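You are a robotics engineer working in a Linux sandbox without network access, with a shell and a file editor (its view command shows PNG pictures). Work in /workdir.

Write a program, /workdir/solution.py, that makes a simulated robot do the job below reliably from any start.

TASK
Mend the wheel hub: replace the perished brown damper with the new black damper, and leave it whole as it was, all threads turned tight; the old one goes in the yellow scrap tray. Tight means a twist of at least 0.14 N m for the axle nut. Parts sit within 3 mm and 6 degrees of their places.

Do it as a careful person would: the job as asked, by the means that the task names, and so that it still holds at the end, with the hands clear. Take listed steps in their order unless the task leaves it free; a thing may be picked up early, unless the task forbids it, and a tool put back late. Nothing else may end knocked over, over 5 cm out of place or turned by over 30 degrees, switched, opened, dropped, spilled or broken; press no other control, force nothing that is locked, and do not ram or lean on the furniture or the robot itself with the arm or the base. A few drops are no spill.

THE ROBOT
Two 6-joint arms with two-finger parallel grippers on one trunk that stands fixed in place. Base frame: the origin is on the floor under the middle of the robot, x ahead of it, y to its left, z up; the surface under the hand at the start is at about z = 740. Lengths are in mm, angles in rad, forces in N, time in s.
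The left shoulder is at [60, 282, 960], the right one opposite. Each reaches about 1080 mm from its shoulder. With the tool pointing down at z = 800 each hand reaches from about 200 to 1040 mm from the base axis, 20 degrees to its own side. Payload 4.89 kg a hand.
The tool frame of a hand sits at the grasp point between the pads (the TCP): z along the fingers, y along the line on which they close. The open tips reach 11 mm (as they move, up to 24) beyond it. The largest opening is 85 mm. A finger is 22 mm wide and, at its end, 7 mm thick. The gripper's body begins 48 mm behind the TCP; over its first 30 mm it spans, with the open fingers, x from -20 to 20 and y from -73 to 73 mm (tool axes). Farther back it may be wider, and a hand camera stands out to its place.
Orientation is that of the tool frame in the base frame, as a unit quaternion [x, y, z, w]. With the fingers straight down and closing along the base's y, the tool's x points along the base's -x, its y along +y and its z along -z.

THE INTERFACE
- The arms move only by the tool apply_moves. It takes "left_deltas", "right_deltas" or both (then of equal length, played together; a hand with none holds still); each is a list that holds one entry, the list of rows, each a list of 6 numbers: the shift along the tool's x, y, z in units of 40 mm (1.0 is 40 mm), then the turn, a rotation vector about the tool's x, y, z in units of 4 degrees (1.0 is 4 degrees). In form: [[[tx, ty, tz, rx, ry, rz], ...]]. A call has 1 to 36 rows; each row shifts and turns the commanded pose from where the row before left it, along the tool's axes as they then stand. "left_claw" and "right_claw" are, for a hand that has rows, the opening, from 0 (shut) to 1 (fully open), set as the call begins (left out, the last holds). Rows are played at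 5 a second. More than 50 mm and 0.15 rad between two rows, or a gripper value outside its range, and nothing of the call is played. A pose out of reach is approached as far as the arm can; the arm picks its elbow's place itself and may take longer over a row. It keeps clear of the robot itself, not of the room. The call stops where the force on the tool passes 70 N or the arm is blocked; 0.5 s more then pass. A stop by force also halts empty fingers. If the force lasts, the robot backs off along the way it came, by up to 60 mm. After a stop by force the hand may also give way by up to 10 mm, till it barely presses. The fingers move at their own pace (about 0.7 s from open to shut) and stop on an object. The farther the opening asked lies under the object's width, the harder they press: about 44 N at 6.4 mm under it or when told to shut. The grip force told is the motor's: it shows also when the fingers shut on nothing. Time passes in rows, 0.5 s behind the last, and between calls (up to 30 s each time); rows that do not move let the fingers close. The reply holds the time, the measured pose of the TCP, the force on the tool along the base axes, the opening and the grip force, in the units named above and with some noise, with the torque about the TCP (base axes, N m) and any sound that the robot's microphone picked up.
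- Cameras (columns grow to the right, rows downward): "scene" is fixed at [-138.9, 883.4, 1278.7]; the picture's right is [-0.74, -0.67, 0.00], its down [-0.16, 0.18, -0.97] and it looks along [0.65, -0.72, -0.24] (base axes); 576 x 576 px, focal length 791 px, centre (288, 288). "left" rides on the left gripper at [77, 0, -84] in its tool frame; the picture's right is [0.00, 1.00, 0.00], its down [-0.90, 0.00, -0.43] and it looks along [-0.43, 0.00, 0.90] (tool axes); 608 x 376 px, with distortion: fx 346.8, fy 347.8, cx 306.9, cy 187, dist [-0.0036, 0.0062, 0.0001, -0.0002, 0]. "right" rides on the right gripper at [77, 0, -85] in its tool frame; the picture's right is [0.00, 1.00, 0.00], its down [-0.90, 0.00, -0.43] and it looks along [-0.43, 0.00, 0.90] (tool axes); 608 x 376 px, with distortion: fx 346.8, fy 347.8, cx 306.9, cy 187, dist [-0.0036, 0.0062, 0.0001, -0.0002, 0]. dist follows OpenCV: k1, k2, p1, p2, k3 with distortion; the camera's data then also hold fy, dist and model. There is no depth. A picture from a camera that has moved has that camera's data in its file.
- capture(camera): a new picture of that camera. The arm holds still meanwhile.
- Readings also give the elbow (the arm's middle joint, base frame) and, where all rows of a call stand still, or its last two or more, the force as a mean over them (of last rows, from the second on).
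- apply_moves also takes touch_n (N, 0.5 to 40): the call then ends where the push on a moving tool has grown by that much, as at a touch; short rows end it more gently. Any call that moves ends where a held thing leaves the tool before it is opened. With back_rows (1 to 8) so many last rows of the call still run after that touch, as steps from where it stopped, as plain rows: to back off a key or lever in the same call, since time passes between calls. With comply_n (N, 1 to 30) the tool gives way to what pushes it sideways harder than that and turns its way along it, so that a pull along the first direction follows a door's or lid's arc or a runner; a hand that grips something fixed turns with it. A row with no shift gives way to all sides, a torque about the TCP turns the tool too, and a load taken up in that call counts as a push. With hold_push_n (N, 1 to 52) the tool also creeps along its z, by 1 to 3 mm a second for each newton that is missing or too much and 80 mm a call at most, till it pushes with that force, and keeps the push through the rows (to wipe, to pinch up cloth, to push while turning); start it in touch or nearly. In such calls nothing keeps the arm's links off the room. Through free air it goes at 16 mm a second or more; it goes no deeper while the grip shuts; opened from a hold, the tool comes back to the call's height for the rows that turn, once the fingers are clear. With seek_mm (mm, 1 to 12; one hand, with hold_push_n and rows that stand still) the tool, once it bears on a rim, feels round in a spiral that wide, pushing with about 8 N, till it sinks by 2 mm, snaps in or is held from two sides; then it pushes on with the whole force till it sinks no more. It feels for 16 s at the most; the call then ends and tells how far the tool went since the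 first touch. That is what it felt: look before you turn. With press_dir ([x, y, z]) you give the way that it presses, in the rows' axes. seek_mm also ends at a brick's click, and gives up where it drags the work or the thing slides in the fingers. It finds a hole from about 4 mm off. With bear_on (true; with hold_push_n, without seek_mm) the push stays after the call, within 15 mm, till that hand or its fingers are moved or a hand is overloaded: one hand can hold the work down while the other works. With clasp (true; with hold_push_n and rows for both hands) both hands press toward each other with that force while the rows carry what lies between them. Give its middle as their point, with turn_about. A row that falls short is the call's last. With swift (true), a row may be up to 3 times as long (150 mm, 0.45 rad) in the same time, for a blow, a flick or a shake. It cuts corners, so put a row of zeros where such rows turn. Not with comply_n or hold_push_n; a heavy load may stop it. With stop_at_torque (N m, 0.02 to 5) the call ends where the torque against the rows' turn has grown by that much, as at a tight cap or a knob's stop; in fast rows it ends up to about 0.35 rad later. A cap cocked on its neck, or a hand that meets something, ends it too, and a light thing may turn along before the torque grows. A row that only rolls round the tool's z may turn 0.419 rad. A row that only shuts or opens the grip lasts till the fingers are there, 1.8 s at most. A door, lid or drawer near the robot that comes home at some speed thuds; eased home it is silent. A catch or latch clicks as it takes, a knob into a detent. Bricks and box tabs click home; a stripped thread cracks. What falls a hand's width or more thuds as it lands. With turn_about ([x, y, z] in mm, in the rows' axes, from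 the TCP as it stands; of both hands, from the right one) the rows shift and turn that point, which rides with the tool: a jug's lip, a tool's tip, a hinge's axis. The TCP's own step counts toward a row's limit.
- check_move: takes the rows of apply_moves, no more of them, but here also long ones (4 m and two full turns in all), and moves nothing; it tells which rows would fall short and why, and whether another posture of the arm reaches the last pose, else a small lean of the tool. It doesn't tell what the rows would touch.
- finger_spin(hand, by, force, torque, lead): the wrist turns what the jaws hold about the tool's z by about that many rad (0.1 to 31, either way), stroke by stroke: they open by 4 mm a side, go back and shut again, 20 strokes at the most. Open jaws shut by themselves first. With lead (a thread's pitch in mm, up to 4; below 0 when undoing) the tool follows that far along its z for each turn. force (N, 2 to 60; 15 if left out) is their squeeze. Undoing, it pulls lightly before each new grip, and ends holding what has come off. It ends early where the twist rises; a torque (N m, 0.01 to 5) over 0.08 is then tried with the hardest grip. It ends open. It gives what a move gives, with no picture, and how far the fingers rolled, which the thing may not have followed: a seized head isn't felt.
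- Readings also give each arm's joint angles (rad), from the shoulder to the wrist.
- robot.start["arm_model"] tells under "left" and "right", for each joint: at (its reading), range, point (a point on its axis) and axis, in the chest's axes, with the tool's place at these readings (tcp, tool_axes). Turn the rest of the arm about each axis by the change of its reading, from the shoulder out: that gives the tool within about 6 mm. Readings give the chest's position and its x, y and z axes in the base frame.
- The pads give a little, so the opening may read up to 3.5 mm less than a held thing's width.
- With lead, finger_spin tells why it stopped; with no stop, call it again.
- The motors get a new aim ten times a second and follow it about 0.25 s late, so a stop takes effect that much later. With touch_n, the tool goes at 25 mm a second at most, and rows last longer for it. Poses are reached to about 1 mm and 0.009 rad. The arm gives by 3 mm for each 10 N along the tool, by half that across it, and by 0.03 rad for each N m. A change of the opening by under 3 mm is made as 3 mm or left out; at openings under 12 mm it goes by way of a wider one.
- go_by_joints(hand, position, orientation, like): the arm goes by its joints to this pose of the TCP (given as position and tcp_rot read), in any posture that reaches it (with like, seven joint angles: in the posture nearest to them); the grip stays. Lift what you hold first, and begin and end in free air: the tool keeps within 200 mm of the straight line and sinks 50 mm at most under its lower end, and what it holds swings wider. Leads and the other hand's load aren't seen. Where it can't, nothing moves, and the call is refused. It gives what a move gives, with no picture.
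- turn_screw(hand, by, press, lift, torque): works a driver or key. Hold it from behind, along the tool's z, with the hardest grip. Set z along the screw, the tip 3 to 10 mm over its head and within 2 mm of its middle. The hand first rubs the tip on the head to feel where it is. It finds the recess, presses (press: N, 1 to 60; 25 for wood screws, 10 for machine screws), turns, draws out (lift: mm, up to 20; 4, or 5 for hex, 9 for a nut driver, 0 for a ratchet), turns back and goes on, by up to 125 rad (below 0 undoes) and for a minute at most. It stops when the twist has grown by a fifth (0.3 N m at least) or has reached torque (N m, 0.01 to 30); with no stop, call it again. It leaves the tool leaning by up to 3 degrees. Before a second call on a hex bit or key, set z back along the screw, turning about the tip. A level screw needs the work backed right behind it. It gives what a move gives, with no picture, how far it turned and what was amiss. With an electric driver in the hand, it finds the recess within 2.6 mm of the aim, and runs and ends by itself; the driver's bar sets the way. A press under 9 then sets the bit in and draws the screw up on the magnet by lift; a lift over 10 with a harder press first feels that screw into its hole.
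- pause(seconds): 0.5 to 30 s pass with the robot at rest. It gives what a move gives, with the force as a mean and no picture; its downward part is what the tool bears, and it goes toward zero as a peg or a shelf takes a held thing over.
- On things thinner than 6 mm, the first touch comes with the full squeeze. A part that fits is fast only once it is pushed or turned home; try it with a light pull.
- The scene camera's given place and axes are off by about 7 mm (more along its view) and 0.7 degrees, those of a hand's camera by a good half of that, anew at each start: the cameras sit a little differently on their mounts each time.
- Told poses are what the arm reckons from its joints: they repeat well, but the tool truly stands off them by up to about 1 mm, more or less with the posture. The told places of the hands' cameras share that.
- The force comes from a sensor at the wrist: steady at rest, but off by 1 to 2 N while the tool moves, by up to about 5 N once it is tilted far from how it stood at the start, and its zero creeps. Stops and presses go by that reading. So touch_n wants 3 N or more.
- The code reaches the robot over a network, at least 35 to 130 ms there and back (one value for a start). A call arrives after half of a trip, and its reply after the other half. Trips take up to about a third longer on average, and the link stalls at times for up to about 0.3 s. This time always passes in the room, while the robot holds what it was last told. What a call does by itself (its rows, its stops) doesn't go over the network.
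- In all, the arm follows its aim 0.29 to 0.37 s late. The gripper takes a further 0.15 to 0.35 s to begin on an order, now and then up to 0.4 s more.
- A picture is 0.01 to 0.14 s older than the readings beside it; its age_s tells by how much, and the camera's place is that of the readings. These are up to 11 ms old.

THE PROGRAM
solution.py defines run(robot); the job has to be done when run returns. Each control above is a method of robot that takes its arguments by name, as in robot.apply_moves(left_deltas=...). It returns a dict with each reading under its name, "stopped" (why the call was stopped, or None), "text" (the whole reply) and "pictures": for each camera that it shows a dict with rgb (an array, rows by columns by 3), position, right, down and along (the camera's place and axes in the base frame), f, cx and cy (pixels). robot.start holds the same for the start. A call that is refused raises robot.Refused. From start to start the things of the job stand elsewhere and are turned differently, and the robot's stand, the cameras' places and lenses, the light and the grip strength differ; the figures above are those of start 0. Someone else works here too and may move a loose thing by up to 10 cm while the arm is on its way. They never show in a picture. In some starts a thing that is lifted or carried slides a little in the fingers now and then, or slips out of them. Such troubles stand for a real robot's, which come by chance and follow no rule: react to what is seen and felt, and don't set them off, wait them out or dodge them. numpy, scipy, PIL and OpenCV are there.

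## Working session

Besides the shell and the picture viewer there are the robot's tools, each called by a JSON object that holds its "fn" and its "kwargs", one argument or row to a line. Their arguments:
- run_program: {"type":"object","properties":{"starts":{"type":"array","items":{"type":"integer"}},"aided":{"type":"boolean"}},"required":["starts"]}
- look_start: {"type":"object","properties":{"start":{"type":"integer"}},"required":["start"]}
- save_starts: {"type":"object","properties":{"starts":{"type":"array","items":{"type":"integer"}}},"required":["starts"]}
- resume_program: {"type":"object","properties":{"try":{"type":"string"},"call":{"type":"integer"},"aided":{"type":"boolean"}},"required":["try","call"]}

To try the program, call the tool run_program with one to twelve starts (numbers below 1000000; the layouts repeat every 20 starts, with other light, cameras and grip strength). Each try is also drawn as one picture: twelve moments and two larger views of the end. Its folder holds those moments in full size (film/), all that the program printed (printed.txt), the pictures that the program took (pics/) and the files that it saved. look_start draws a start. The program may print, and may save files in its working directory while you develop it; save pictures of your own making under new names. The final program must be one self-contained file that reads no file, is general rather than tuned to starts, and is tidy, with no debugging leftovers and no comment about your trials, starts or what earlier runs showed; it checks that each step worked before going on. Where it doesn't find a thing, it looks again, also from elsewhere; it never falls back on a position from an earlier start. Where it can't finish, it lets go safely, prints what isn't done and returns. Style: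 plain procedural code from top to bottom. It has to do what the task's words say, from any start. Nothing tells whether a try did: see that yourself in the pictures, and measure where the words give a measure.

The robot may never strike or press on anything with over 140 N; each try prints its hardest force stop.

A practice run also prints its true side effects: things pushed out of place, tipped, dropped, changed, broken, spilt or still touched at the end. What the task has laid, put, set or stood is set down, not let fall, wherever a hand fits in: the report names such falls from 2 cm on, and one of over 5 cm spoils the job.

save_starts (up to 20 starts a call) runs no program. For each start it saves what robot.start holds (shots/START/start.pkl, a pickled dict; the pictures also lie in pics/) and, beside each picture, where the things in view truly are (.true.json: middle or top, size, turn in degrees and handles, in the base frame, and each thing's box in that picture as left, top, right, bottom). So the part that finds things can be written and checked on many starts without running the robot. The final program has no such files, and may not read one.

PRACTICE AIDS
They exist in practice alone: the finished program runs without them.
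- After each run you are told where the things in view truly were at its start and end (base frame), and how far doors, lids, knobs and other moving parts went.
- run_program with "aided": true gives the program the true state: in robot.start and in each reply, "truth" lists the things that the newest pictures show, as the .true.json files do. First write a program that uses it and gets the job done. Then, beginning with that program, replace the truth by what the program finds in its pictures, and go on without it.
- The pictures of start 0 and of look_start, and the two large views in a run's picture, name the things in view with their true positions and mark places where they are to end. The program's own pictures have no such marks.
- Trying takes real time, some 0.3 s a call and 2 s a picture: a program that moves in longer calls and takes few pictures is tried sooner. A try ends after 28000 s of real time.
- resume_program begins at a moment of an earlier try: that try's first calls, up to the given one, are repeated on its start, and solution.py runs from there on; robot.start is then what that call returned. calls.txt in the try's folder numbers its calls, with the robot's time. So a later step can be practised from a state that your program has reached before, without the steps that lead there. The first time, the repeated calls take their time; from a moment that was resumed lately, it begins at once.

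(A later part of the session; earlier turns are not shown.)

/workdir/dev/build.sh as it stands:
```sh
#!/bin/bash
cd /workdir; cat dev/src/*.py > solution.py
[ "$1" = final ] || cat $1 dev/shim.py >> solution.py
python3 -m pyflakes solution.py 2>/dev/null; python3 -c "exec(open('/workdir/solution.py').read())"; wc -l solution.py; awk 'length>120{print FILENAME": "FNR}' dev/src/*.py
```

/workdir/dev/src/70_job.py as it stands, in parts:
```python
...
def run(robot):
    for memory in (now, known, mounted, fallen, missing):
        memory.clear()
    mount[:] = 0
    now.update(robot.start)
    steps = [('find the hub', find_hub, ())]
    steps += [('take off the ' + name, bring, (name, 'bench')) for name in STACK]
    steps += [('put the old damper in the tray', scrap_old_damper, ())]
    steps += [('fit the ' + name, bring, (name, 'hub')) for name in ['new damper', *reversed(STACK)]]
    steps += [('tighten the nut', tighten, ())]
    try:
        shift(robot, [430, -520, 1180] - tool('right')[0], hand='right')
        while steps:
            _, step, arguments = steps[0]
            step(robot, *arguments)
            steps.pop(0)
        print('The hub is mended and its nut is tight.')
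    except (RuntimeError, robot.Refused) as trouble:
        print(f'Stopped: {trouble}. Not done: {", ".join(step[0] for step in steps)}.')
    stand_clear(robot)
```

```bash
cd /workdir && sed -i "s/^    mount\[:\] = 0$/    mount[:] = 0\n    missing.add('new damper')/" dev/src/70_job.py && sed -i "s/^missing = set()  .*/missing = set()         # the things that have to be searched for/" dev/src/10_head.py && dev/build.sh && grep -v PIC runs/011_start4/log.txt | sed -e 's/bring>//; s/scrap_old_damper>//' | cut -c1-190 | grep -v -E "grip_nut|travel|rise" | head -150
```

```text
1108 solution.py
dev/src/50_find.py: 12
   2.3 shift [] p[ 565.3  317.6 1098.6] y0 w85.2 g0 F[1.2, -0.2, -0.6] Mz0.01 T[687.0, 105.0] z895.0 y-90 t0 
   4.2 find_hub>overview>move [] p[ 599.9  160.  1229.4] y0 w85.2 g0 F[-0.5, -0.6, 0.1] Mz-0.03 T[687.0, 105.0] z895.0 y-90 t0 
   4.2    hub_in 0.232 [695.6  93.  740. ] (0.0s)
   6.2 find_hub>overview>move [] p[ 725.2   93.1 1110. ] y0 w85.2 g0 F[0.5, -1.4, 0.1] Mz-0.05 T[687.0, 105.0] z895.0 y-90 t0 
   6.2    hub_in 0.189 [689.2  98.  740. ] (0.0s)
   6.2    match carrier 0.52 [690.7  98.  809.5] y0.0 t0.0 T[687.0, 105.0] z811.0 y-90 t0 (0.5s)
   8.5 find_hub>move [] p[718.  98. 972.] y0 w85.2 g0 F[0.4, -1.3, 0.7] Mz-0.10 T[687.0, 105.0] z895.0 y-90 t0 
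  12.2 find_hub>move [] p[691.2  97.8 960.5] y85 w85.2 g0 F[1.6, 0.1, 0.1] Mz-0.01 T[687.0, 105.0] z895.0 y-90 t0 
  17.6 find_hub>move [] p[691.4  98.1 960.7] y-85 w85.2 g0 F[0.3, -0.6, -0.6] Mz0.01 T[687.0, 105.0] z895.0 y-90 t0 
  20.7 find_hub>move [] p[690.5  97.4 949.3] y-0 w85.2 g0 F[0.3, -0.9, 0.3] Mz0.01 T[687.0, 105.0] z895.0 y-90 t0 
  20.7    calibrate True [687.17708144 106.29577521 740.        ] [ 6.21 -3.64 -1.97 -0.04  0.28  0.19] (0.3s)
  24.3 free_spot>overview>move [nut] p[ 671.5  271.4 1060.2] y0 w85.2 g0 F[0.8, -1.0, 0.4] Mz-0.06 T[687.0, 105.0] z895.0 y-90 t0 
  24.3    free_spot nut [-45. 165.   0.] (0.1s)
  26.5    seen_at nut 0.77 [687.3 106.2 894.7] y29.8 t0.0 T[687.0, 105.0] z895.0 y-90 t0 (0.1s)
  29.5 take>move [nut] p[686.3 106.5 937.5] y-0 w31.2 g0 F[0.0, -0.6, 0.1] Mz0.01 T[687.0, 105.0] z895.0 y-90 t0 
  30.9 take>aim>move [nut] p[687.3 106.2 920.1] y-0 w31.2 g0 F[0.9, -0.5, 1.1] Mz-0.01 T[687.0, 105.0] z895.0 y-90 t0 
  30.9    match nut 0.78 [687.2 106.1 894.7] y29.7 t0.0 T[687.0, 105.0] z895.0 y-90 t0 (0.0s)
  32.7 take>grip [nut] p[687.4 105.4 920.5] y-0 w19.2 g25 F[0.8, -3.1, -0.4] Mz0.00 T[687.0, 105.0] z895.0 y-90 t0 
  35.0 unscrew>roll [nut] p[687.4 105.5 920.5] y8 w18.7 g25 F[-1.3, -3.3, 0.6] Mz-0.07 T[687.0, 105.0] z895.0 y-82 t0 
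  45.0 unscrew>roll [nut] p[687.1 104.7 922.4] y128 w18.7 g24 F[0.8, -7.1, 2.1] Mz-0.02 T[687.0, 105.0] z896.0 y-142 t0 
  56.2 unscrew>roll [nut] p[686.9 105.  923.1] y128 w18.7 g25 F[-1.5, -4.0, 3.2] Mz-0.02 T[687.0, 105.0] z897.0 y157 t0 
  68.4 unscrew>roll [nut] p[687.3 104.6 924.2] y128 w19.2 g25 F[-2.5, -5.3, 2.3] Mz-0.02 T[687.0, 105.0] z898.0 y98 t0 
  81.7 unscrew>roll [nut] p[687.3 104.7 925.2] y128 w18.7 g25 F[-2.2, -4.4, 1.9] Mz-0.04 T[687.0, 105.0] z899.0 y37 t0 
  93.0 unscrew>roll [nut] p[687.5 105.  926.3] y128 w18.7 g25 F[1.3, -6.8, 1.8] Mz-0.03 T[687.0, 105.0] z900.0 y-22 t0 
 105.2 unscrew>roll [nut] p[687.4 104.9 927. ] y128 w18.7 g25 F[1.6, -6.7, 1.5] Mz-0.02 T[687.0, 105.0] z901.0 y-82 t0 
 116.5 unscrew>roll [nut] p[687.2 104.8 928.2] y128 w18.7 g25 F[2.0, -4.2, 0.8] Mz-0.02 T[687.0, 105.0] z902.0 y-142 t0 
 117.8 unscrew>pulls_free>shift [nut] p[687.2 104.8 928.2] y128 w18.7 g24 F[0.7, -1.3, -1.7] Mz0.01 T[687.0, 105.0] z902.0 y-142 t0 stopped in row 3 (left hand): the force on the tool change
 130.5 unscrew>roll [nut] p[687.5 105.1 928.5] y128 w18.7 g24 F[-1.1, -5.3, 1.4] Mz-0.01 T[687.0, 105.0] z902.0 y158 t0 
 131.8 unscrew>pulls_free>shift [nut] p[687.5 106.4 934.4] y128 w18.7 g25 F[-0.2, -1.7, 1.6] Mz-0.01 T[687.0, 107.0] z908.0 y158 t0 
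 132.8 put_down>carry>move [nut] p[687.7 106.7 950.6] y128 w18.7 g25 F[0.6, -0.6, -0.8] Mz-0.01 T[687.0, 107.0] z924.0 y158 t0 
 136.2 put_down>carry>move [nut] p[642.5 271.  952.3] y30 w18.7 g25 F[0.4, -1.0, -0.7] Mz-0.01 T[644.0, 271.0] z926.0 y60 t1 
 137.9 put_down>carry>move [nut] p[642.5 271.8 786.2] y30 w18.7 g25 F[0.2, -0.7, -0.3] Mz-0.01 T[644.0, 272.0] z760.0 y60 t1 
 140.3 put_down>lower>shift [nut] p[642.5 271.9 766.1] y30 w18.7 g24 F[0.3, -1.5, 1.4] Mz0.00 T[644.0, 272.0] z740.0 y60 t0 stopped in row 9 (left hand): the force on the tool changed by as 
 141.7 put_down>let_go>grip [nut] p[642.4 271.9 766.1] y30 w31.2 g0 F[0.2, -1.6, 0.6] Mz0.00 T[644.0, 272.0] z740.0 y60 t0 
 142.9 put_down>let_go>shift [nut] p[642.2 272.  806.3] y30 w31.2 g0 F[1.0, -0.6, -0.9] Mz-0.01 T[644.0, 272.0] z740.0 y60 t0 
 143.8    seen_at nut 0.82 [643.5 273.2 740. ] y58.6 t0.0 T[644.0, 272.0] z740.0 y60 t0 (0.1s)
 147.8 free_spot>overview>move [washer] p[ 736.3  271.  1059.8] y0 w84.7 g0 F[-0.2, -0.6, -0.2] Mz-0.03 T[687.0, 105.0] z891.0 y-90 t0 
 147.8    free_spot washer [ 20. 165.   0.] (0.1s)
 149.8    seen_at washer 0.84 [687.1 106.  891. ] y-0.0 t0.0 T[687.0, 105.0] z891.0 y-90 t0 (0.0s)
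 151.1 take>move [washer] p[686.8 106.6 926.8] y-0 w41.5 g0 F[-0.3, -0.7, 1.2] Mz-0.01 T[687.0, 105.0] z891.0 y-90 t0 
 152.4 take>aim>move [washer] p[686.9 106.3 915.8] y-0 w41.5 g0 F[0.6, -0.3, -0.4] Mz0.01 T[687.0, 105.0] z891.0 y-90 t0 
 152.4    match washer 0.80 [687.3 106.5 891. ] y-0.0 t0.0 T[687.0, 105.0] z891.0 y-90 t0 (0.0s)
 154.6 take>grip [washer] p[686.9 106.2 915.8] y-0 w30.0 g24 F[0.0, -2.0, 0.5] Mz0.01 T[687.0, 106.0] z891.0 y-91 t1 
 155.6 put_down>carry>move [washer] p[687.  105.4 950.1] y-0 w0.0 g21 F[1.6, -0.2, -0.1] Mz0.00 T[687.0, 105.0] z891.0 y-90 t0 stopped in row 2 (left hand): the held thing left the tool; the
 157.2 put_down>carry>still_held>grip [washer] p[687.  105.4 950.2] y-0 w42.5 g0 F[1.1, -0.7, -0.2] Mz-0.01 T[687.0, 105.0] z891.0 y-90 t0 
 160.4 locate>search>overview>move [washer] p[ 716.7  105.4 1060. ] y0 w85.2 g0 F[0.8, -1.2, 0.8] Mz-0.06 T[687.0, 105.0] z891.0 y-90 t0 
 160.4    sightings washer [[687.0, 107.0, 893.0]] (0.4s)
 162.0 locate>search>overview>move [washer] p[ 717.1   61.9 1060.2] y-0 w85.2 g0 F[0.1, -1.2, 0.3] Mz-0.06 T[687.0, 105.0] z891.0 y-90 t0 
 162.0    seen_at washer 0.85 [687.5 106.3 891. ] y-0.0 t0.0 T[687.0, 105.0] z891.0 y-90 t0 (0.0s)
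 163.6    seen_at washer 0.84 [687.2 106.6 891. ] y-0.0 t0.0 T[687.0, 105.0] z891.0 y-90 t0 (0.0s)
 164.9 take>move [washer] p[687.1 106.4 927.1] y0 w42.5 g0 F[0.3, -1.0, 0.0] Mz0.01 T[687.0, 105.0] z891.0 y-90 t0 
 166.2 take>aim>move [washer] p[687.2 106.2 914.9] y-0 w42.5 g0 F[1.1, -0.9, 0.9] Mz-0.01 T[687.0, 105.0] z891.0 y-90 t0 
 166.2    match washer 0.80 [687.2 106.3 891. ] y-0.0 t0.0 T[687.0, 105.0] z891.0 y-90 t0 (0.0s)
 168.6 take>grip [washer] p[687.1 106.  914.9] y-0 w30.0 g24 F[1.3, -2.6, 0.6] Mz-0.02 T[687.0, 106.0] z891.0 y-90 t1 
 169.8 put_down>carry>move [washer] p[687.  106.5 949.7] y-0 w30.0 g24 F[0.6, -0.7, 0.1] Mz-0.02 T[687.0, 106.0] z925.0 y-90 t1 
 171.5 put_down>carry>move [washer] p[707.5 271.3 950.7] y-0 w30.0 g25 F[0.7, -0.4, 0.0] Mz-0.01 T[707.0, 271.0] z927.0 y-90 t1 
 173.3 put_down>carry>move [washer] p[706.5 272.2 783.8] y-0 w30.0 g25 F[0.7, -0.8, -0.3] Mz0.00 T[707.0, 272.0] z759.0 y-90 t1 
 175.7 put_down>lower>shift [washer] p[706.5 272.3 764.1] y-0 w30.0 g25 F[1.2, -0.6, 0.6] Mz-0.01 T[707.0, 272.0] z740.0 y-90 t0 stopped in row 9 (left hand): the force on the tool changed b
 177.3 put_down>let_go>grip [washer] p[706.5 272.3 764.1] y-0 w42.0 g0 F[1.3, -0.8, 0.0] Mz-0.01 T[706.0, 272.0] z740.0 y-90 t0 
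 178.4 put_down>let_go>shift [washer] p[707.5 271.8 804.6] y-0 w42.0 g0 F[0.3, -1.5, 0.3] Mz-0.01 T[706.0, 272.0] z740.0 y-90 t0 
 179.4    seen_at washer 0.84 [705.9 273.1 740. ] y0.0 t0.0 T[706.0, 272.0] z740.0 y-90 t0 (0.0s)
 183.3 free_spot>overview>move [spacer] p[ 672.6  328.5 1059.7] y-0 w85.2 g0 F[0.8, -2.4, 0.4] Mz-0.09 T[687.0, 105.0] z873.0 y-90 t0 
 183.3    free_spot spacer [-45. 222.   0.] (0.1s)
 185.5    seen_at spacer 0.70 [687.  106.5 873. ] y-0.1 t0.0 T[687.0, 105.0] z873.0 y-90 t0 (0.0s)
 186.8 take>move [spacer] p[687.1 106.6 925.8] y-0 w34.1 g0 F[0.2, -0.6, 0.0] Mz0.00 T[687.0, 105.0] z873.0 y-90 t0 
 188.7 take>aim>move [spacer] p[686.7 105.9 899.4] y-0 w34.1 g0 F[0.6, -0.6, 0.1] Mz0.01 T[687.0, 105.0] z873.0 y-90 t0 
 189.6 take>aim>move [spacer] p[687.2 107.  899.7] y-0 w34.1 g0 F[0.8, -0.7, -0.1] Mz-0.01 T[687.0, 105.0] z873.0 y-90 t0 
 190.6 take>aim>move [spacer] p[687.8 105.5 899.6] y-0 w34.1 g0 F[0.6, -0.4, 0.0] Mz-0.02 T[687.0, 105.0] z873.0 y-90 t0 
 190.6    match spacer 0.61 [687.  106.5 873. ] y0.5 t0.0 T[687.0, 105.0] z873.0 y-90 t0 (0.0s)
 192.1 take>grip [spacer] p[687.7 105.4 899.5] y-0 w22.1 g25 F[0.5, -0.5, 0.0] Mz-0.02 T[687.0, 105.0] z873.0 y-90 t0 
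 193.5 put_down>carry>move [spacer] p[687.5 105.6 952.2] y-0 w22.1 g25 F[0.8, -0.5, -0.4] Mz0.00 T[687.0, 105.0] z926.0 y-90 t0 
 195.7 put_down>carry>move [spacer] p[642.3 328.4 952.5] y0 w22.1 g25 F[0.5, -0.7, -0.3] Mz-0.01 T[642.0, 328.0] z926.0 y-89 t0 
 197.5 put_down>carry>move [spacer] p[642.9 328.3 786.6] y-0 w22.1 g25 F[0.3, -0.6, -0.3] Mz0.01 T[642.0, 328.0] z760.0 y-90 t0 
 200.0 put_down>lower>shift [spacer] p[642.6 328.2 766.4] y-0 w22.1 g25 F[-0.1, -0.5, 0.9] Mz0.01 T[642.0, 328.0] z740.0 y-90 t0 stopped in row 9 (left hand): the force on the tool changed b
 201.3 put_down>let_go>grip [spacer] p[642.6 328.2 766.4] y-0 w34.1 g0 F[-0.4, -0.5, 0.9] Mz0.01 T[642.0, 328.0] z740.0 y-90 t0 
 202.5 put_down>let_go>shift [spacer] p[642.5 328.4 806.7] y-0 w34.1 g0 F[0.5, -1.3, -0.9] Mz0.00 T[642.0, 328.0] z740.0 y-90 t0 
 203.4    seen_at spacer 0.75 [642.  329.4 740. ] y-0.6 t0.0 T[642.0, 328.0] z740.0 y-90 t0 (0.0s)
 207.4 free_spot>overview>move [cover] p[ 747.6  330.4 1060.1] y0 w85.2 g0 F[0.3, -1.3, 0.1] Mz-0.05 T[687.0, 105.0] z861.0 y-90 t0 
 207.4    free_spot cover [ 30. 224.   0.] (0.1s)
 210.5    seen_at cover 0.65 [686.9 106.1 861. ] y0.9 t0.0 T[687.0, 105.0] z861.0 y-90 t0 (0.0s)
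 212.1 take>move [cover] p[687.9 106.4 904.6] y1 w54.5 g0 F[0.8, -0.8, 0.4] Mz-0.01 T[687.0, 105.0] z861.0 y-90 t0 
 213.7 take>aim>move [cover] p[687.5 105.6 885.6] y1 w54.5 g0 F[1.3, -0.8, 0.3] Mz-0.01 T[687.0, 105.0] z861.0 y-90 t0 
 214.7 take>aim>move [cover] p[687.  106.9 885.4] y1 w54.5 g0 F[0.9, -0.9, 0.9] Mz-0.01 T[687.0, 105.0] z861.0 y-90 t0 
 215.6 take>aim>move [cover] p[687.3 105.7 884.7] y1 w54.5 g0 F[0.8, -1.1, 0.1] Mz0.01 T[687.0, 105.0] z861.0 y-90 t0 
 215.6    match cover 0.71 [687.4 106.2 861. ] y1.4 t0.0 T[687.0, 105.0] z861.0 y-90 t0 (0.0s)
 217.8 take>grip [cover] p[687.3 105.9 884.9] y1 w42.0 g25 F[0.9, -1.0, 0.1] Mz0.00 T[687.0, 106.0] z861.0 y-90 t0 
 219.4 put_down>carry>move [cover] p[687.  105.9 949.8] y1 w42.0 g26 F[0.3, -0.7, -0.4] Mz-0.01 T[687.0, 106.0] z926.0 y-90 t0 
 221.3 put_down>carry>move [cover] p[716.9 330.7 950.2] y0 w42.0 g24 F[1.3, -1.0, -0.2] Mz0.00 T[717.0, 330.0] z926.0 y-91 t0 
 223.1 put_down>carry>move [cover] p[716.1 329.2 783.2] y-0 w42.0 g24 F[0.3, -0.6, -0.2] Mz0.01 T[716.0, 329.0] z759.0 y-91 t0 
 225.6 put_down>lower>shift [cover] p[716.3 329.2 764.1] y-0 w42.0 g25 F[0.9, -0.6, 0.4] Mz0.00 T[716.0, 329.0] z740.0 y-91 t0 stopped in row 9 (left hand): the force on the tool changed by 
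 227.0 put_down>let_go>grip [cover] p[716.2 329.2 764. ] y-0 w54.0 g0 F[0.8, -0.3, -0.1] Mz0.00 T[716.0, 329.0] z740.0 y-91 t0 
 228.1 put_down>let_go>shift [cover] p[716.4 329.3 804. ] y-0 w54.0 g0 F[0.5, -0.7, 0.1] Mz-0.02 T[716.0, 329.0] z740.0 y-91 t0 
 232.6    seen_at cover 0.74 [716.1 330.6 740. ] y0.7 t0.0 T[716.0, 329.0] z740.0 y-91 t0 (0.0s)
 236.7 free_spot>overview>move [carrier] p[ 707.6  426.9 1060.2] y-0 w85.2 g0 F[0.0, -1.1, -0.1] Mz-0.07 T[687.0, 105.0] z811.0 y-90 t0 
 236.7    free_spot carrier [-13. 311.   0.] (0.1s)
 240.2    seen_at carrier 0.62 [687.3 106.3 811. ] y-0.1 t0.0 T[687.0, 105.0] z811.0 y-90 t0 (0.4s)
 242.1 take>move [carrier] p[686.2 106.4 897.8] y0 w54.0 g0 F[0.7, -1.4, 0.3] Mz0.00 T[687.0, 105.0] z811.0 y-90 t0 
 244.1 take>aim>move [carrier] p[687.  106.3 867.4] y-0 w54.0 g0 F[0.6, -1.0, 1.8] Mz0.01 T[687.0, 105.0] z811.0 y-90 t0 
 244.1    match carrier 0.65 [687.2 106.5 811. ] y-0.2 t0.0 T[687.0, 105.0] z811.0 y-90 t0 (0.0s)
 246.3 take>grip [carrier] p[687.1 106.1 867.7] y-0 w42.0 g25 F[-0.1, -3.0, 0.6] Mz0.00 T[687.0, 106.0] z811.0 y-90 t0 
 248.3 put_down>carry>move [carrier] p[687.3 106.1 982.5] y-0 w42.0 g25 F[0.7, -0.8, -7.3] Mz-0.01 T[687.0, 106.0] z926.0 y-90 t0 
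 250.6 put_down>carry>move [carrier] p[674.3 417.2 982.7] y-0 w42.0 g24 F[0.4, 0.0, -5.8] Mz-0.02 T[675.0, 417.0] z926.0 y-90 t0 
 252.4 put_down>carry>move [carrier] p[674.4 417.3 817.6] y-0 w42.0 g25 F[1.2, -0.8, -6.6] Mz0.00 T[675.0, 417.0] z761.0 y-90 t0 
 255.0 put_down>lower>shift [carrier] p[674.8 417.5 796.8] y-0 w42.0 g25 F[0.6, -1.0, -1.7] Mz0.03 T[675.0, 417.0] z740.0 y-90 t0 stopped in row 9 (left hand): the force on the tool changed 
 256.4 put_down>let_go>grip [carrier] p[674.8 417.5 796.8] y-0 w53.5 g0 F[0.7, -0.9, 0.8] Mz0.02 T[675.0, 417.0] z740.0 y-90 t0 
 257.5 put_down>let_go>shift [carrier] p[674.2 416.8 836.6] y-0 w53.5 g0 F[0.5, -0.6, 0.2] Mz-0.02 T[675.0, 417.0] z740.0 y-90 t0 
 258.5    seen_at carrier 0.65 [675.3 418.4 740. ] y-0.1 t0.0 T[675.0, 417.0] z740.0 y-90 t0 (0.4s)
 262.5    match old damper 0.14 [725.3 106.9 802. ] y-0.2 t0.0 T[687.0, 67.0] z802.0 y-90 t0 (0.0s)
 262.5    match old damper 0.16 [686.1 144.2 802. ] y89.6 t0.0 T[687.0, 67.0] z802.0 y-90 t0 (0.0s)
 262.5    match old damper 0.17 [649.  107.1 802. ] y-179.9 t0.0 T[687.0, 67.0] z802.0 y-90 t0 (0.0s)
 262.5    match old damper 0.56 [686.7  68.2 802. ] y-89.6 t0.0 T[687.0, 67.0] z802.0 y-90 t0 (0.0s)
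 265.9 search>overview>move [tray] p[ 647.5  -64.  1059.5] y-0 w85.2 g0 F[0.5, -1.5, 0.5] Mz-0.07 T[727.0, -145.0] z740.0 y-90 t0 
 265.9    sightings tray [[726.0, -143.0, 758.0], [726.0, -117.0, 758.0]] (2.3s)
 269.1 search>overview>move [tray] p[ 661.  -101.2 1059.7] y0 w85.2 g0 F[0.5, -0.3, 1.0] Mz-0.02 T[727.0, -145.0] z740.0 y-90 t0 left hand out of reach, approached as far as the arm can: row
 269.1    seen_at tray 0.75 [ 725.  -143.3  740. ] y90.0 t0.0 T[727.0, -145.0] z740.0 y-90 t0 (0.1s)
 274.2    seen_at old damper 0.61 [686.9  67.9 802. ] y-90.2 t0.0 T[687.0, 67.0] z802.0 y-90 t0 (0.2s)
 275.9 take>move [old damper] p[687.4  60.7 870.7] y90 w62.4 g0 F[0.6, -1.0, 0.5] Mz0.01 T[687.0, 67.0] z802.0 y-90 t0 
 277.8 take>aim>move [old damper] p[686.3  59.8 840.9] y90 w62.4 g0 F[0.7, -1.2, 0.5] Mz0.00 T[687.0, 67.0] z802.0 y-90 t0 
 278.8 take>aim>move [old damper] p[687.7  60.4 840.6] y90 w62.4 g0 F[1.1, -1.2, 0.3] Mz-0.01 T[687.0, 67.0] z802.0 y-90 t0 
 279.8 take>aim>move [old damper] p[687.2  60.9 840.6] y90 w62.4 g0 F[0.9, -1.5, 0.7] Mz-0.02 T[687.0, 67.0] z802.0 y-90 t0 
 279.8    match old damper 0.52 [687.   68.2 802. ] y-90.1 t0.0 T[687.0, 67.0] z802.0 y-90 t0 (0.0s)
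 282.0 take>grip [old damper] p[687.2  60.8 841.1] y90 w49.7 g24 F[0.9, -1.6, 0.3] Mz-0.02 T[687.0, 67.0] z802.0 y-90 t0 
 284.2 put_in_tray>carry>move [old damper] p[686.9  61.1 964.9] y90 w49.7 g24 F[0.9, -1.0, 0.1] Mz-0.01 T[687.0, 67.0] z926.0 y-90 t0 
 287.4 put_in_tray>carry>move [old damper] p[ 716.8 -143.3  964.3] y0 w49.7 g25 F[1.3, -1.2, 0.7] Mz-0.02 T[724.0, -144.0] z925.0 y-180 t0 
 288.3 put_in_tray>carry>move [old damper] p[ 717.9 -143.6  965.6] y-0 w49.7 g25 F[0.5, -0.9, 1.1] Mz-0.01 T[724.0, -144.0] z926.0 y180 t0 
 288.3    match tray 0.80 [ 725.1 -143.3  740. ] y90.0 t0.0 T[727.0, -145.0] z740.0 y-90 t0 (0.0s)
 290.3 put_in_tray>move [old damper] p[ 717.2 -143.4  838.6] y0 w49.7 g25 F[0.7, -0.8, 0.0] Mz0.00 T[724.0, -144.0] z800.0 y-180 t1 
 290.3    match tray 0.62 [ 725.4 -143.5  740. ] y89.9 t0.0 T[727.0, -145.0] z740.0 y-90 t0 (0.0s)
 295.5 put_in_tray>lower>shift [old damper] p[ 717.2 -143.3  783.1] y0 w49.7 g24 F[2.0, -1.3, 1.2] Mz0.01 T[724.0, -144.0] z744.0 y-180 t1 stopped in row 21 (left hand): the force on the too
 297.0 put_in_tray>let_go>grip [old damper] p[ 717.2 -143.2  783.1] y0 w62.4 g0 F[1.6, -1.4, 0.9] Mz0.01 T[724.0, -144.0] z744.0 y-180 t0 
 298.2 put_in_tray>let_go>shift [old damper] p[ 717.  -143.2  822.7] y0 w62.4 g0 F[0.9, -1.3, 0.0] Mz0.00 T[724.0, -144.0] z744.0 y-180 t0 
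 299.1    seen_at old damper 0.62 [ 724.3 -142.2  744. ] y-179.7 t0.0 T[724.0, -144.0] z744.0 y-180 t0 (0.2s)
```

```bash
cd /workdir && ls && wc -l dev/src/* && cat dev/build.sh && cat dev/src/10_head.py dev/src/20_models.py
```

```text
dev
pics
runs
shots
solution.py
start0
   92 dev/src/10_head.py
  114 dev/src/20_models.py
  183 dev/src/30_camera.py
   89 dev/src/40_motion.py
  145 dev/src/50_find.py
  359 dev/src/60_handle.py
   66 dev/src/70_job.py
 1048 total
#!/bin/bash
cd /workdir; cat dev/src/*.py > solution.py
[ "$1" = final ] || cat $1 dev/shim.py >> solution.py
python3 -m pyflakes solution.py 2>/dev/null; python3 -c "exec(open('/workdir/solution.py').read())"; wc -l solution.py; awk 'length>120{print FILENAME": "FNR}' dev/src/*.py
"""Mends the wheel hub with the left arm: strips it, swaps the brown damper for the black one, rebuilds it.

Lengths are in mm and angles in degrees. A pose is a pair: a place and a matrix of axes."""
import cv2
import numpy as np
from scipy.spatial.transform import Rotation

# Heights of the bench and of the hub's faces, and the axle's thread.
BENCH = 740.0
TRAY_FLOOR, PLATE, HUB_FACE, SPROCKET = BENCH + 4, BENCH + 6.3, BENCH + 78, BENCH + 100.5
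THREAD_START, AXLE_TOP = BENCH + 162.5, BENCH + 170
TRAVEL, OVERVIEW = BENCH + 220, BENCH + 320
PITCH = 1.25
POCKET_RADIUS = 38.0
TWIST = 0.22            # N m, safely over what counts as tight
SURE = 0.38             # the agreement with a picture from which a thing counts as seen

# For each thing: its colour, its size seen from above, its height, the turn after which it looks the same,
# its width in the grip, how far over its foot the finger tips go, and the height of its foot in the hub.
THINGS = {
    'nut': dict(colour='grey', size=21, height=9.6, repeat=60, width=19, bite=1.5, seat=BENCH + 154.7),
    'washer': dict(colour='yellow', size=30, height=3.7, repeat=0, width=30, bite=0.6, seat=BENCH + 151),
    'spacer': dict(colour='grey', size=22, height=18, repeat=0, width=22, bite=2.3, seat=BENCH + 133),
    'cover': dict(colour='black', size=42, height=12, repeat=0, width=42, bite=1.8, seat=BENCH + 121),
    'carrier': dict(colour='grey', size=152, height=50, repeat=90, width=42, bite=34.3, seat=BENCH + 71),
    'old damper': dict(colour='brown', size=44, height=26, repeat=360, width=50, bite=17.8, seat=BENCH + 62),
    'new damper': dict(colour='black', size=44, height=26, repeat=360, width=50, bite=17.8, seat=BENCH + 62),
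    'tray': dict(colour='yellow', size=140, height=35, repeat=180),
}

# The parts on the axle from the top down, each with the place beside the hub near which it is laid.
STACK = {'nut': (-45, 165), 'washer': (20, 165), 'spacer': (-45, 222), 'cover': (30, 224), 'carrier': (-10, 320)}

# Colours as log(red / green) and log(green / blue), less those of the bench.
HUES = {'green': (0, 0), 'grey': (0.19, -0.14), 'brown': (0.31, 0.0), 'yellow': (0.35, 0.55), 'red': (0.9, -0.05)}
OPPONENT = np.array([[0.33, 0.33, 0.33], [1.2, -1.2, 0], [0.4, 0.4, -0.8]], np.float32).T

UP = np.array([0.0, 0.0, 1.0])
DOWN = np.diag([-1.0, 1.0, -1.0])
ARM_AXIS = np.array([60.0, 420.0])

now = {}                # the robot's newest readings
mount = np.zeros(6)     # how far the left camera sits off its told place and axes
known = {}              # the pose in which the hub and each thing were last seen or left
mounted = set()         # the things that sit in the hub
fallen = set()          # the things that have slipped out of the fingers, and may lie any way up
missing = set()         # the things that have to be searched for


# ---------------------------------------------------------------- geometry

def turn_by(degrees):
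    return Rotation.from_rotvec(np.radians(degrees)).as_matrix()


def turn_of(axes):
    return np.degrees(Rotation.from_matrix(axes).as_rotvec())


def wrap(angle, period=360):
    return (angle + period / 2) % period - period / 2


def yaw_of(axes):
    """How far the axes are turned about the vertical."""
    return np.degrees(np.arctan2(axes[1, 0] - axes[0, 1], axes[0, 0] + axes[1, 1]))


def at_height(place, z):
    return np.array([place[0], place[1], z], float)


def apart(a, b):
    """The level distance between places."""
    return np.linalg.norm(np.asarray(a)[..., :2] - np.asarray(b)[..., :2], axis=-1)


def grid(middle, reach, step):
    """A level square of places around the middle."""
    line = np.arange(-reach, reach + 1, step)
    return middle + np.stack(np.meshgrid(line, line, [0.0], indexing='ij'), -1)[:, :, 0]


def tool(hand='left'):
    return np.array(now[hand + '_position'], float), Rotation.from_quat(now[hand + '_tcp_rot']).as_matrix()


def tip(opening):
    """How far the finger tips reach beyond the TCP."""
    return 11 + 57.15 * (np.sqrt(1 - (opening / 114.3 - 0.103) ** 2) - 0.767)


# ---------------------------------------------------------------- shapes of the things

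def ring(radius, corners=32, middle=(0, 0), phase=0):
    angles = np.radians(phase + np.arange(corners) * 360 / corners)
    return np.array(middle[:2]) + radius * np.c_[np.cos(angles), np.sin(angles)]


def rim(outline, z, step=1.5):
    """Points along a level outline, each with the edge's direction."""
    points = []
    for a, b in zip(outline, np.roll(outline, -1, 0)):
        length = np.linalg.norm(b - a)
        count = max(1, round(length / step))
        points += [[*(a + (b - a) * (i + 0.5) / count), z, *((b - a) / length), 0] for i in range(count)]
    return np.array(points)


def shape(edges, solids, face, walls=()):
    """A thing's edges, convex solids, points that show its colour, and the solids whose sides stand out.

    Its origin is the middle of its foot."""
    return dict(edges=np.vstack(edges), solids=solids, face=np.vstack(face)[:, :3], walls=walls)


def make_shapes():
    hexagon = ring(11.05, 6, phase=30)
    teeth = np.vstack([np.array([[68.5, -3.2], [76.5, -1.7], [76.5, 1.7], [68.5, 3.2]]) @ turn_by(UP * angle)[:2, :2].T
                       for angle in range(0, 360, 10)])
    half = np.array([[-11.15, 4.1], [11.15, 4.1], [11.15, 25], [-11.15, 15.45]])
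    halves = [half, half[::-1] * [1, -1]]
    blocks = [(outline, 0, 26) for outline in halves]
    damper = shape([rim(outline, z) for outline in halves for z in (0, 26)],
                   blocks + [(np.array([[-11, -5], [11, -5], [11, 5], [-11, 5]]), 0, 7)],
                   [rim(ring(5, 12, (1, y)), 26) for y in (-12, 12)], blocks)
    border = ring(12, 32, phase=5.6)
    border = border + np.sign(border) * [53, 43]
    shapes = {
        'plate': shape([rim(ring(90.2 * 2 ** 0.5, 4, phase=45), PLATE - BENCH, 4)],
                       [(ring(79), 20, 101), (ring(22), 100, 170)], [rim(ring(115, 4, phase=45), 6, 8)]),
        'nut': shape([rim(hexagon, 9.6, 1), rim(ring(6.1), 9.6)], [(hexagon, 0, 9.6)], [rim(ring(8), 9.6)]),
        'washer': shape([rim(ring(15, 64), 3.4), rim(ring(15), 0.3, 3), rim(ring(6.3), 3.4)],
                        [(ring(15), 0.3, 3.4)], [rim(ring(12), 3.7)]),
        'spacer': shape([rim(ring(10.8, 48), 17.4), rim(ring(11, 24), 0.6, 3), rim(ring(6.4), 17.4)],
                        [(ring(11), 0.6, 17.4)], [rim(ring(8.5), 18)], [(ring(11), 0.6, 17.4)]),
        'cover': shape([rim(ring(21, 64), 0), rim(ring(21), 8.5, 4), rim(ring(17.9, 64), 12), rim(ring(6.3), 12)],
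                       [(ring(21), 0, 8.5), (ring(17.9), 8.5, 12)], [rim(ring(12), 12)], [(ring(21), 0, 8.5)]),
        'carrier': shape([rim(teeth, 29.5, 3), rim(ring(17.2, 48), 50), rim(ring(20.5, 48), 49)]
                         + [rim(ring(8.2, 40, middle), 29.5) for middle in ring(52, 4)],
                         [(ring(21), 29, 49)], [rim(ring(33), 29, 8), rim(ring(64), 29, 12)]),
        'old damper': damper,
        'new damper': damper,
        'tray': shape([rim(border, 35, 3), rim(border * 0.95, 0, 3)], [(border * 0.95, 0, 35)],
                      [rim(border * 0.93, 35, 8)]),
    }
    rise = {name: THINGS[name]['seat'] - BENCH for name in STACK}
    shapes['stack'] = shape([shapes[name]['edges'] + [0, 0, rise[name], 0, 0, 0]
                             for name in ('carrier', 'cover', 'washer')],
                            [(outline, z0 + rise[name], z1 + rise[name])
                             for name in STACK for outline, z0, z1 in shapes[name]['solids']], [rim(ring(13), 155)])
    return shapes


SHAPES = make_shapes()


def hub_steps():
    """The hub as it now stands: round steps, each with its radius and the height of its top."""
    steps = [(70, BENCH + 68), (62, HUB_FACE), (6.5, AXLE_TOP)]
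    return steps + ([(76, SPROCKET - 2.5), (21, SPROCKET + 18.5)] if 'carrier' in mounted else [])


def home(name):
    """The pose of the thing when it sits in the hub."""
    place, axes = known['hub' if name in STACK else 'pocket']
    return at_height(place, THINGS[name]['seat']), axes


def inside(name, place, half):
    """Whether the place lies within a rectangle that is centred on the named thing and turned like it."""
    return name in known and bool(np.all(np.abs((place - known[name][0]) @ known[name][1])[:2] < half))


def levels(name, place):
    """The heights at which the thing can rest at this place."""
    if name == 'tray':
        return [BENCH]
    seat, distance = THINGS[name]['seat'], apart(place, known['hub'][0])
    if apart(place, home(name)[0]) < 8:
        return {'nut': [seat, (seat + THREAD_START) / 2, THREAD_START], 'carrier': [seat, seat + 8, seat + 17],
                'old damper': [seat, seat + 8, HUB_FACE], 'new damper': [seat, seat + 8, HUB_FACE]}.get(name, [seat])
    if distance < 72:
        return [SPROCKET] if 'carrier' in mounted else [HUB_FACE, HUB_FACE + 10]
    if inside('tray', place, (62, 52)):
        return [TRAY_FLOOR]
    return [PLATE] if inside('hub', place, (90, 90)) else [BENCH]


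def middle_of(name, pose):
    return pose[0] + pose[1][:, 2] * THINGS[name]['height'] / 2


def lying(name, axes, place):
    """The pose in which the thing, turned like this, has its middle over the place and rests on it."""
    lowest = min((SHAPES[name]['edges'][:, :3] @ axes[2]).min(), 0)
    return at_height(place - axes[:, 2] * THINGS[name]['height'] / 2, place[2] - lowest), axes


def resting_poses(name, place):
    """Every way in which the thing may lie at this place."""
    repeat = THINGS[name]['repeat']
    ways = [turn_by(UP * yaw) for yaw in range(0, max(repeat, 1), 2 if name == 'carrier' else 10)]
    return [lying(name, axes, at_height(place, z)) for z in levels(name, place) for axes in ways]
```

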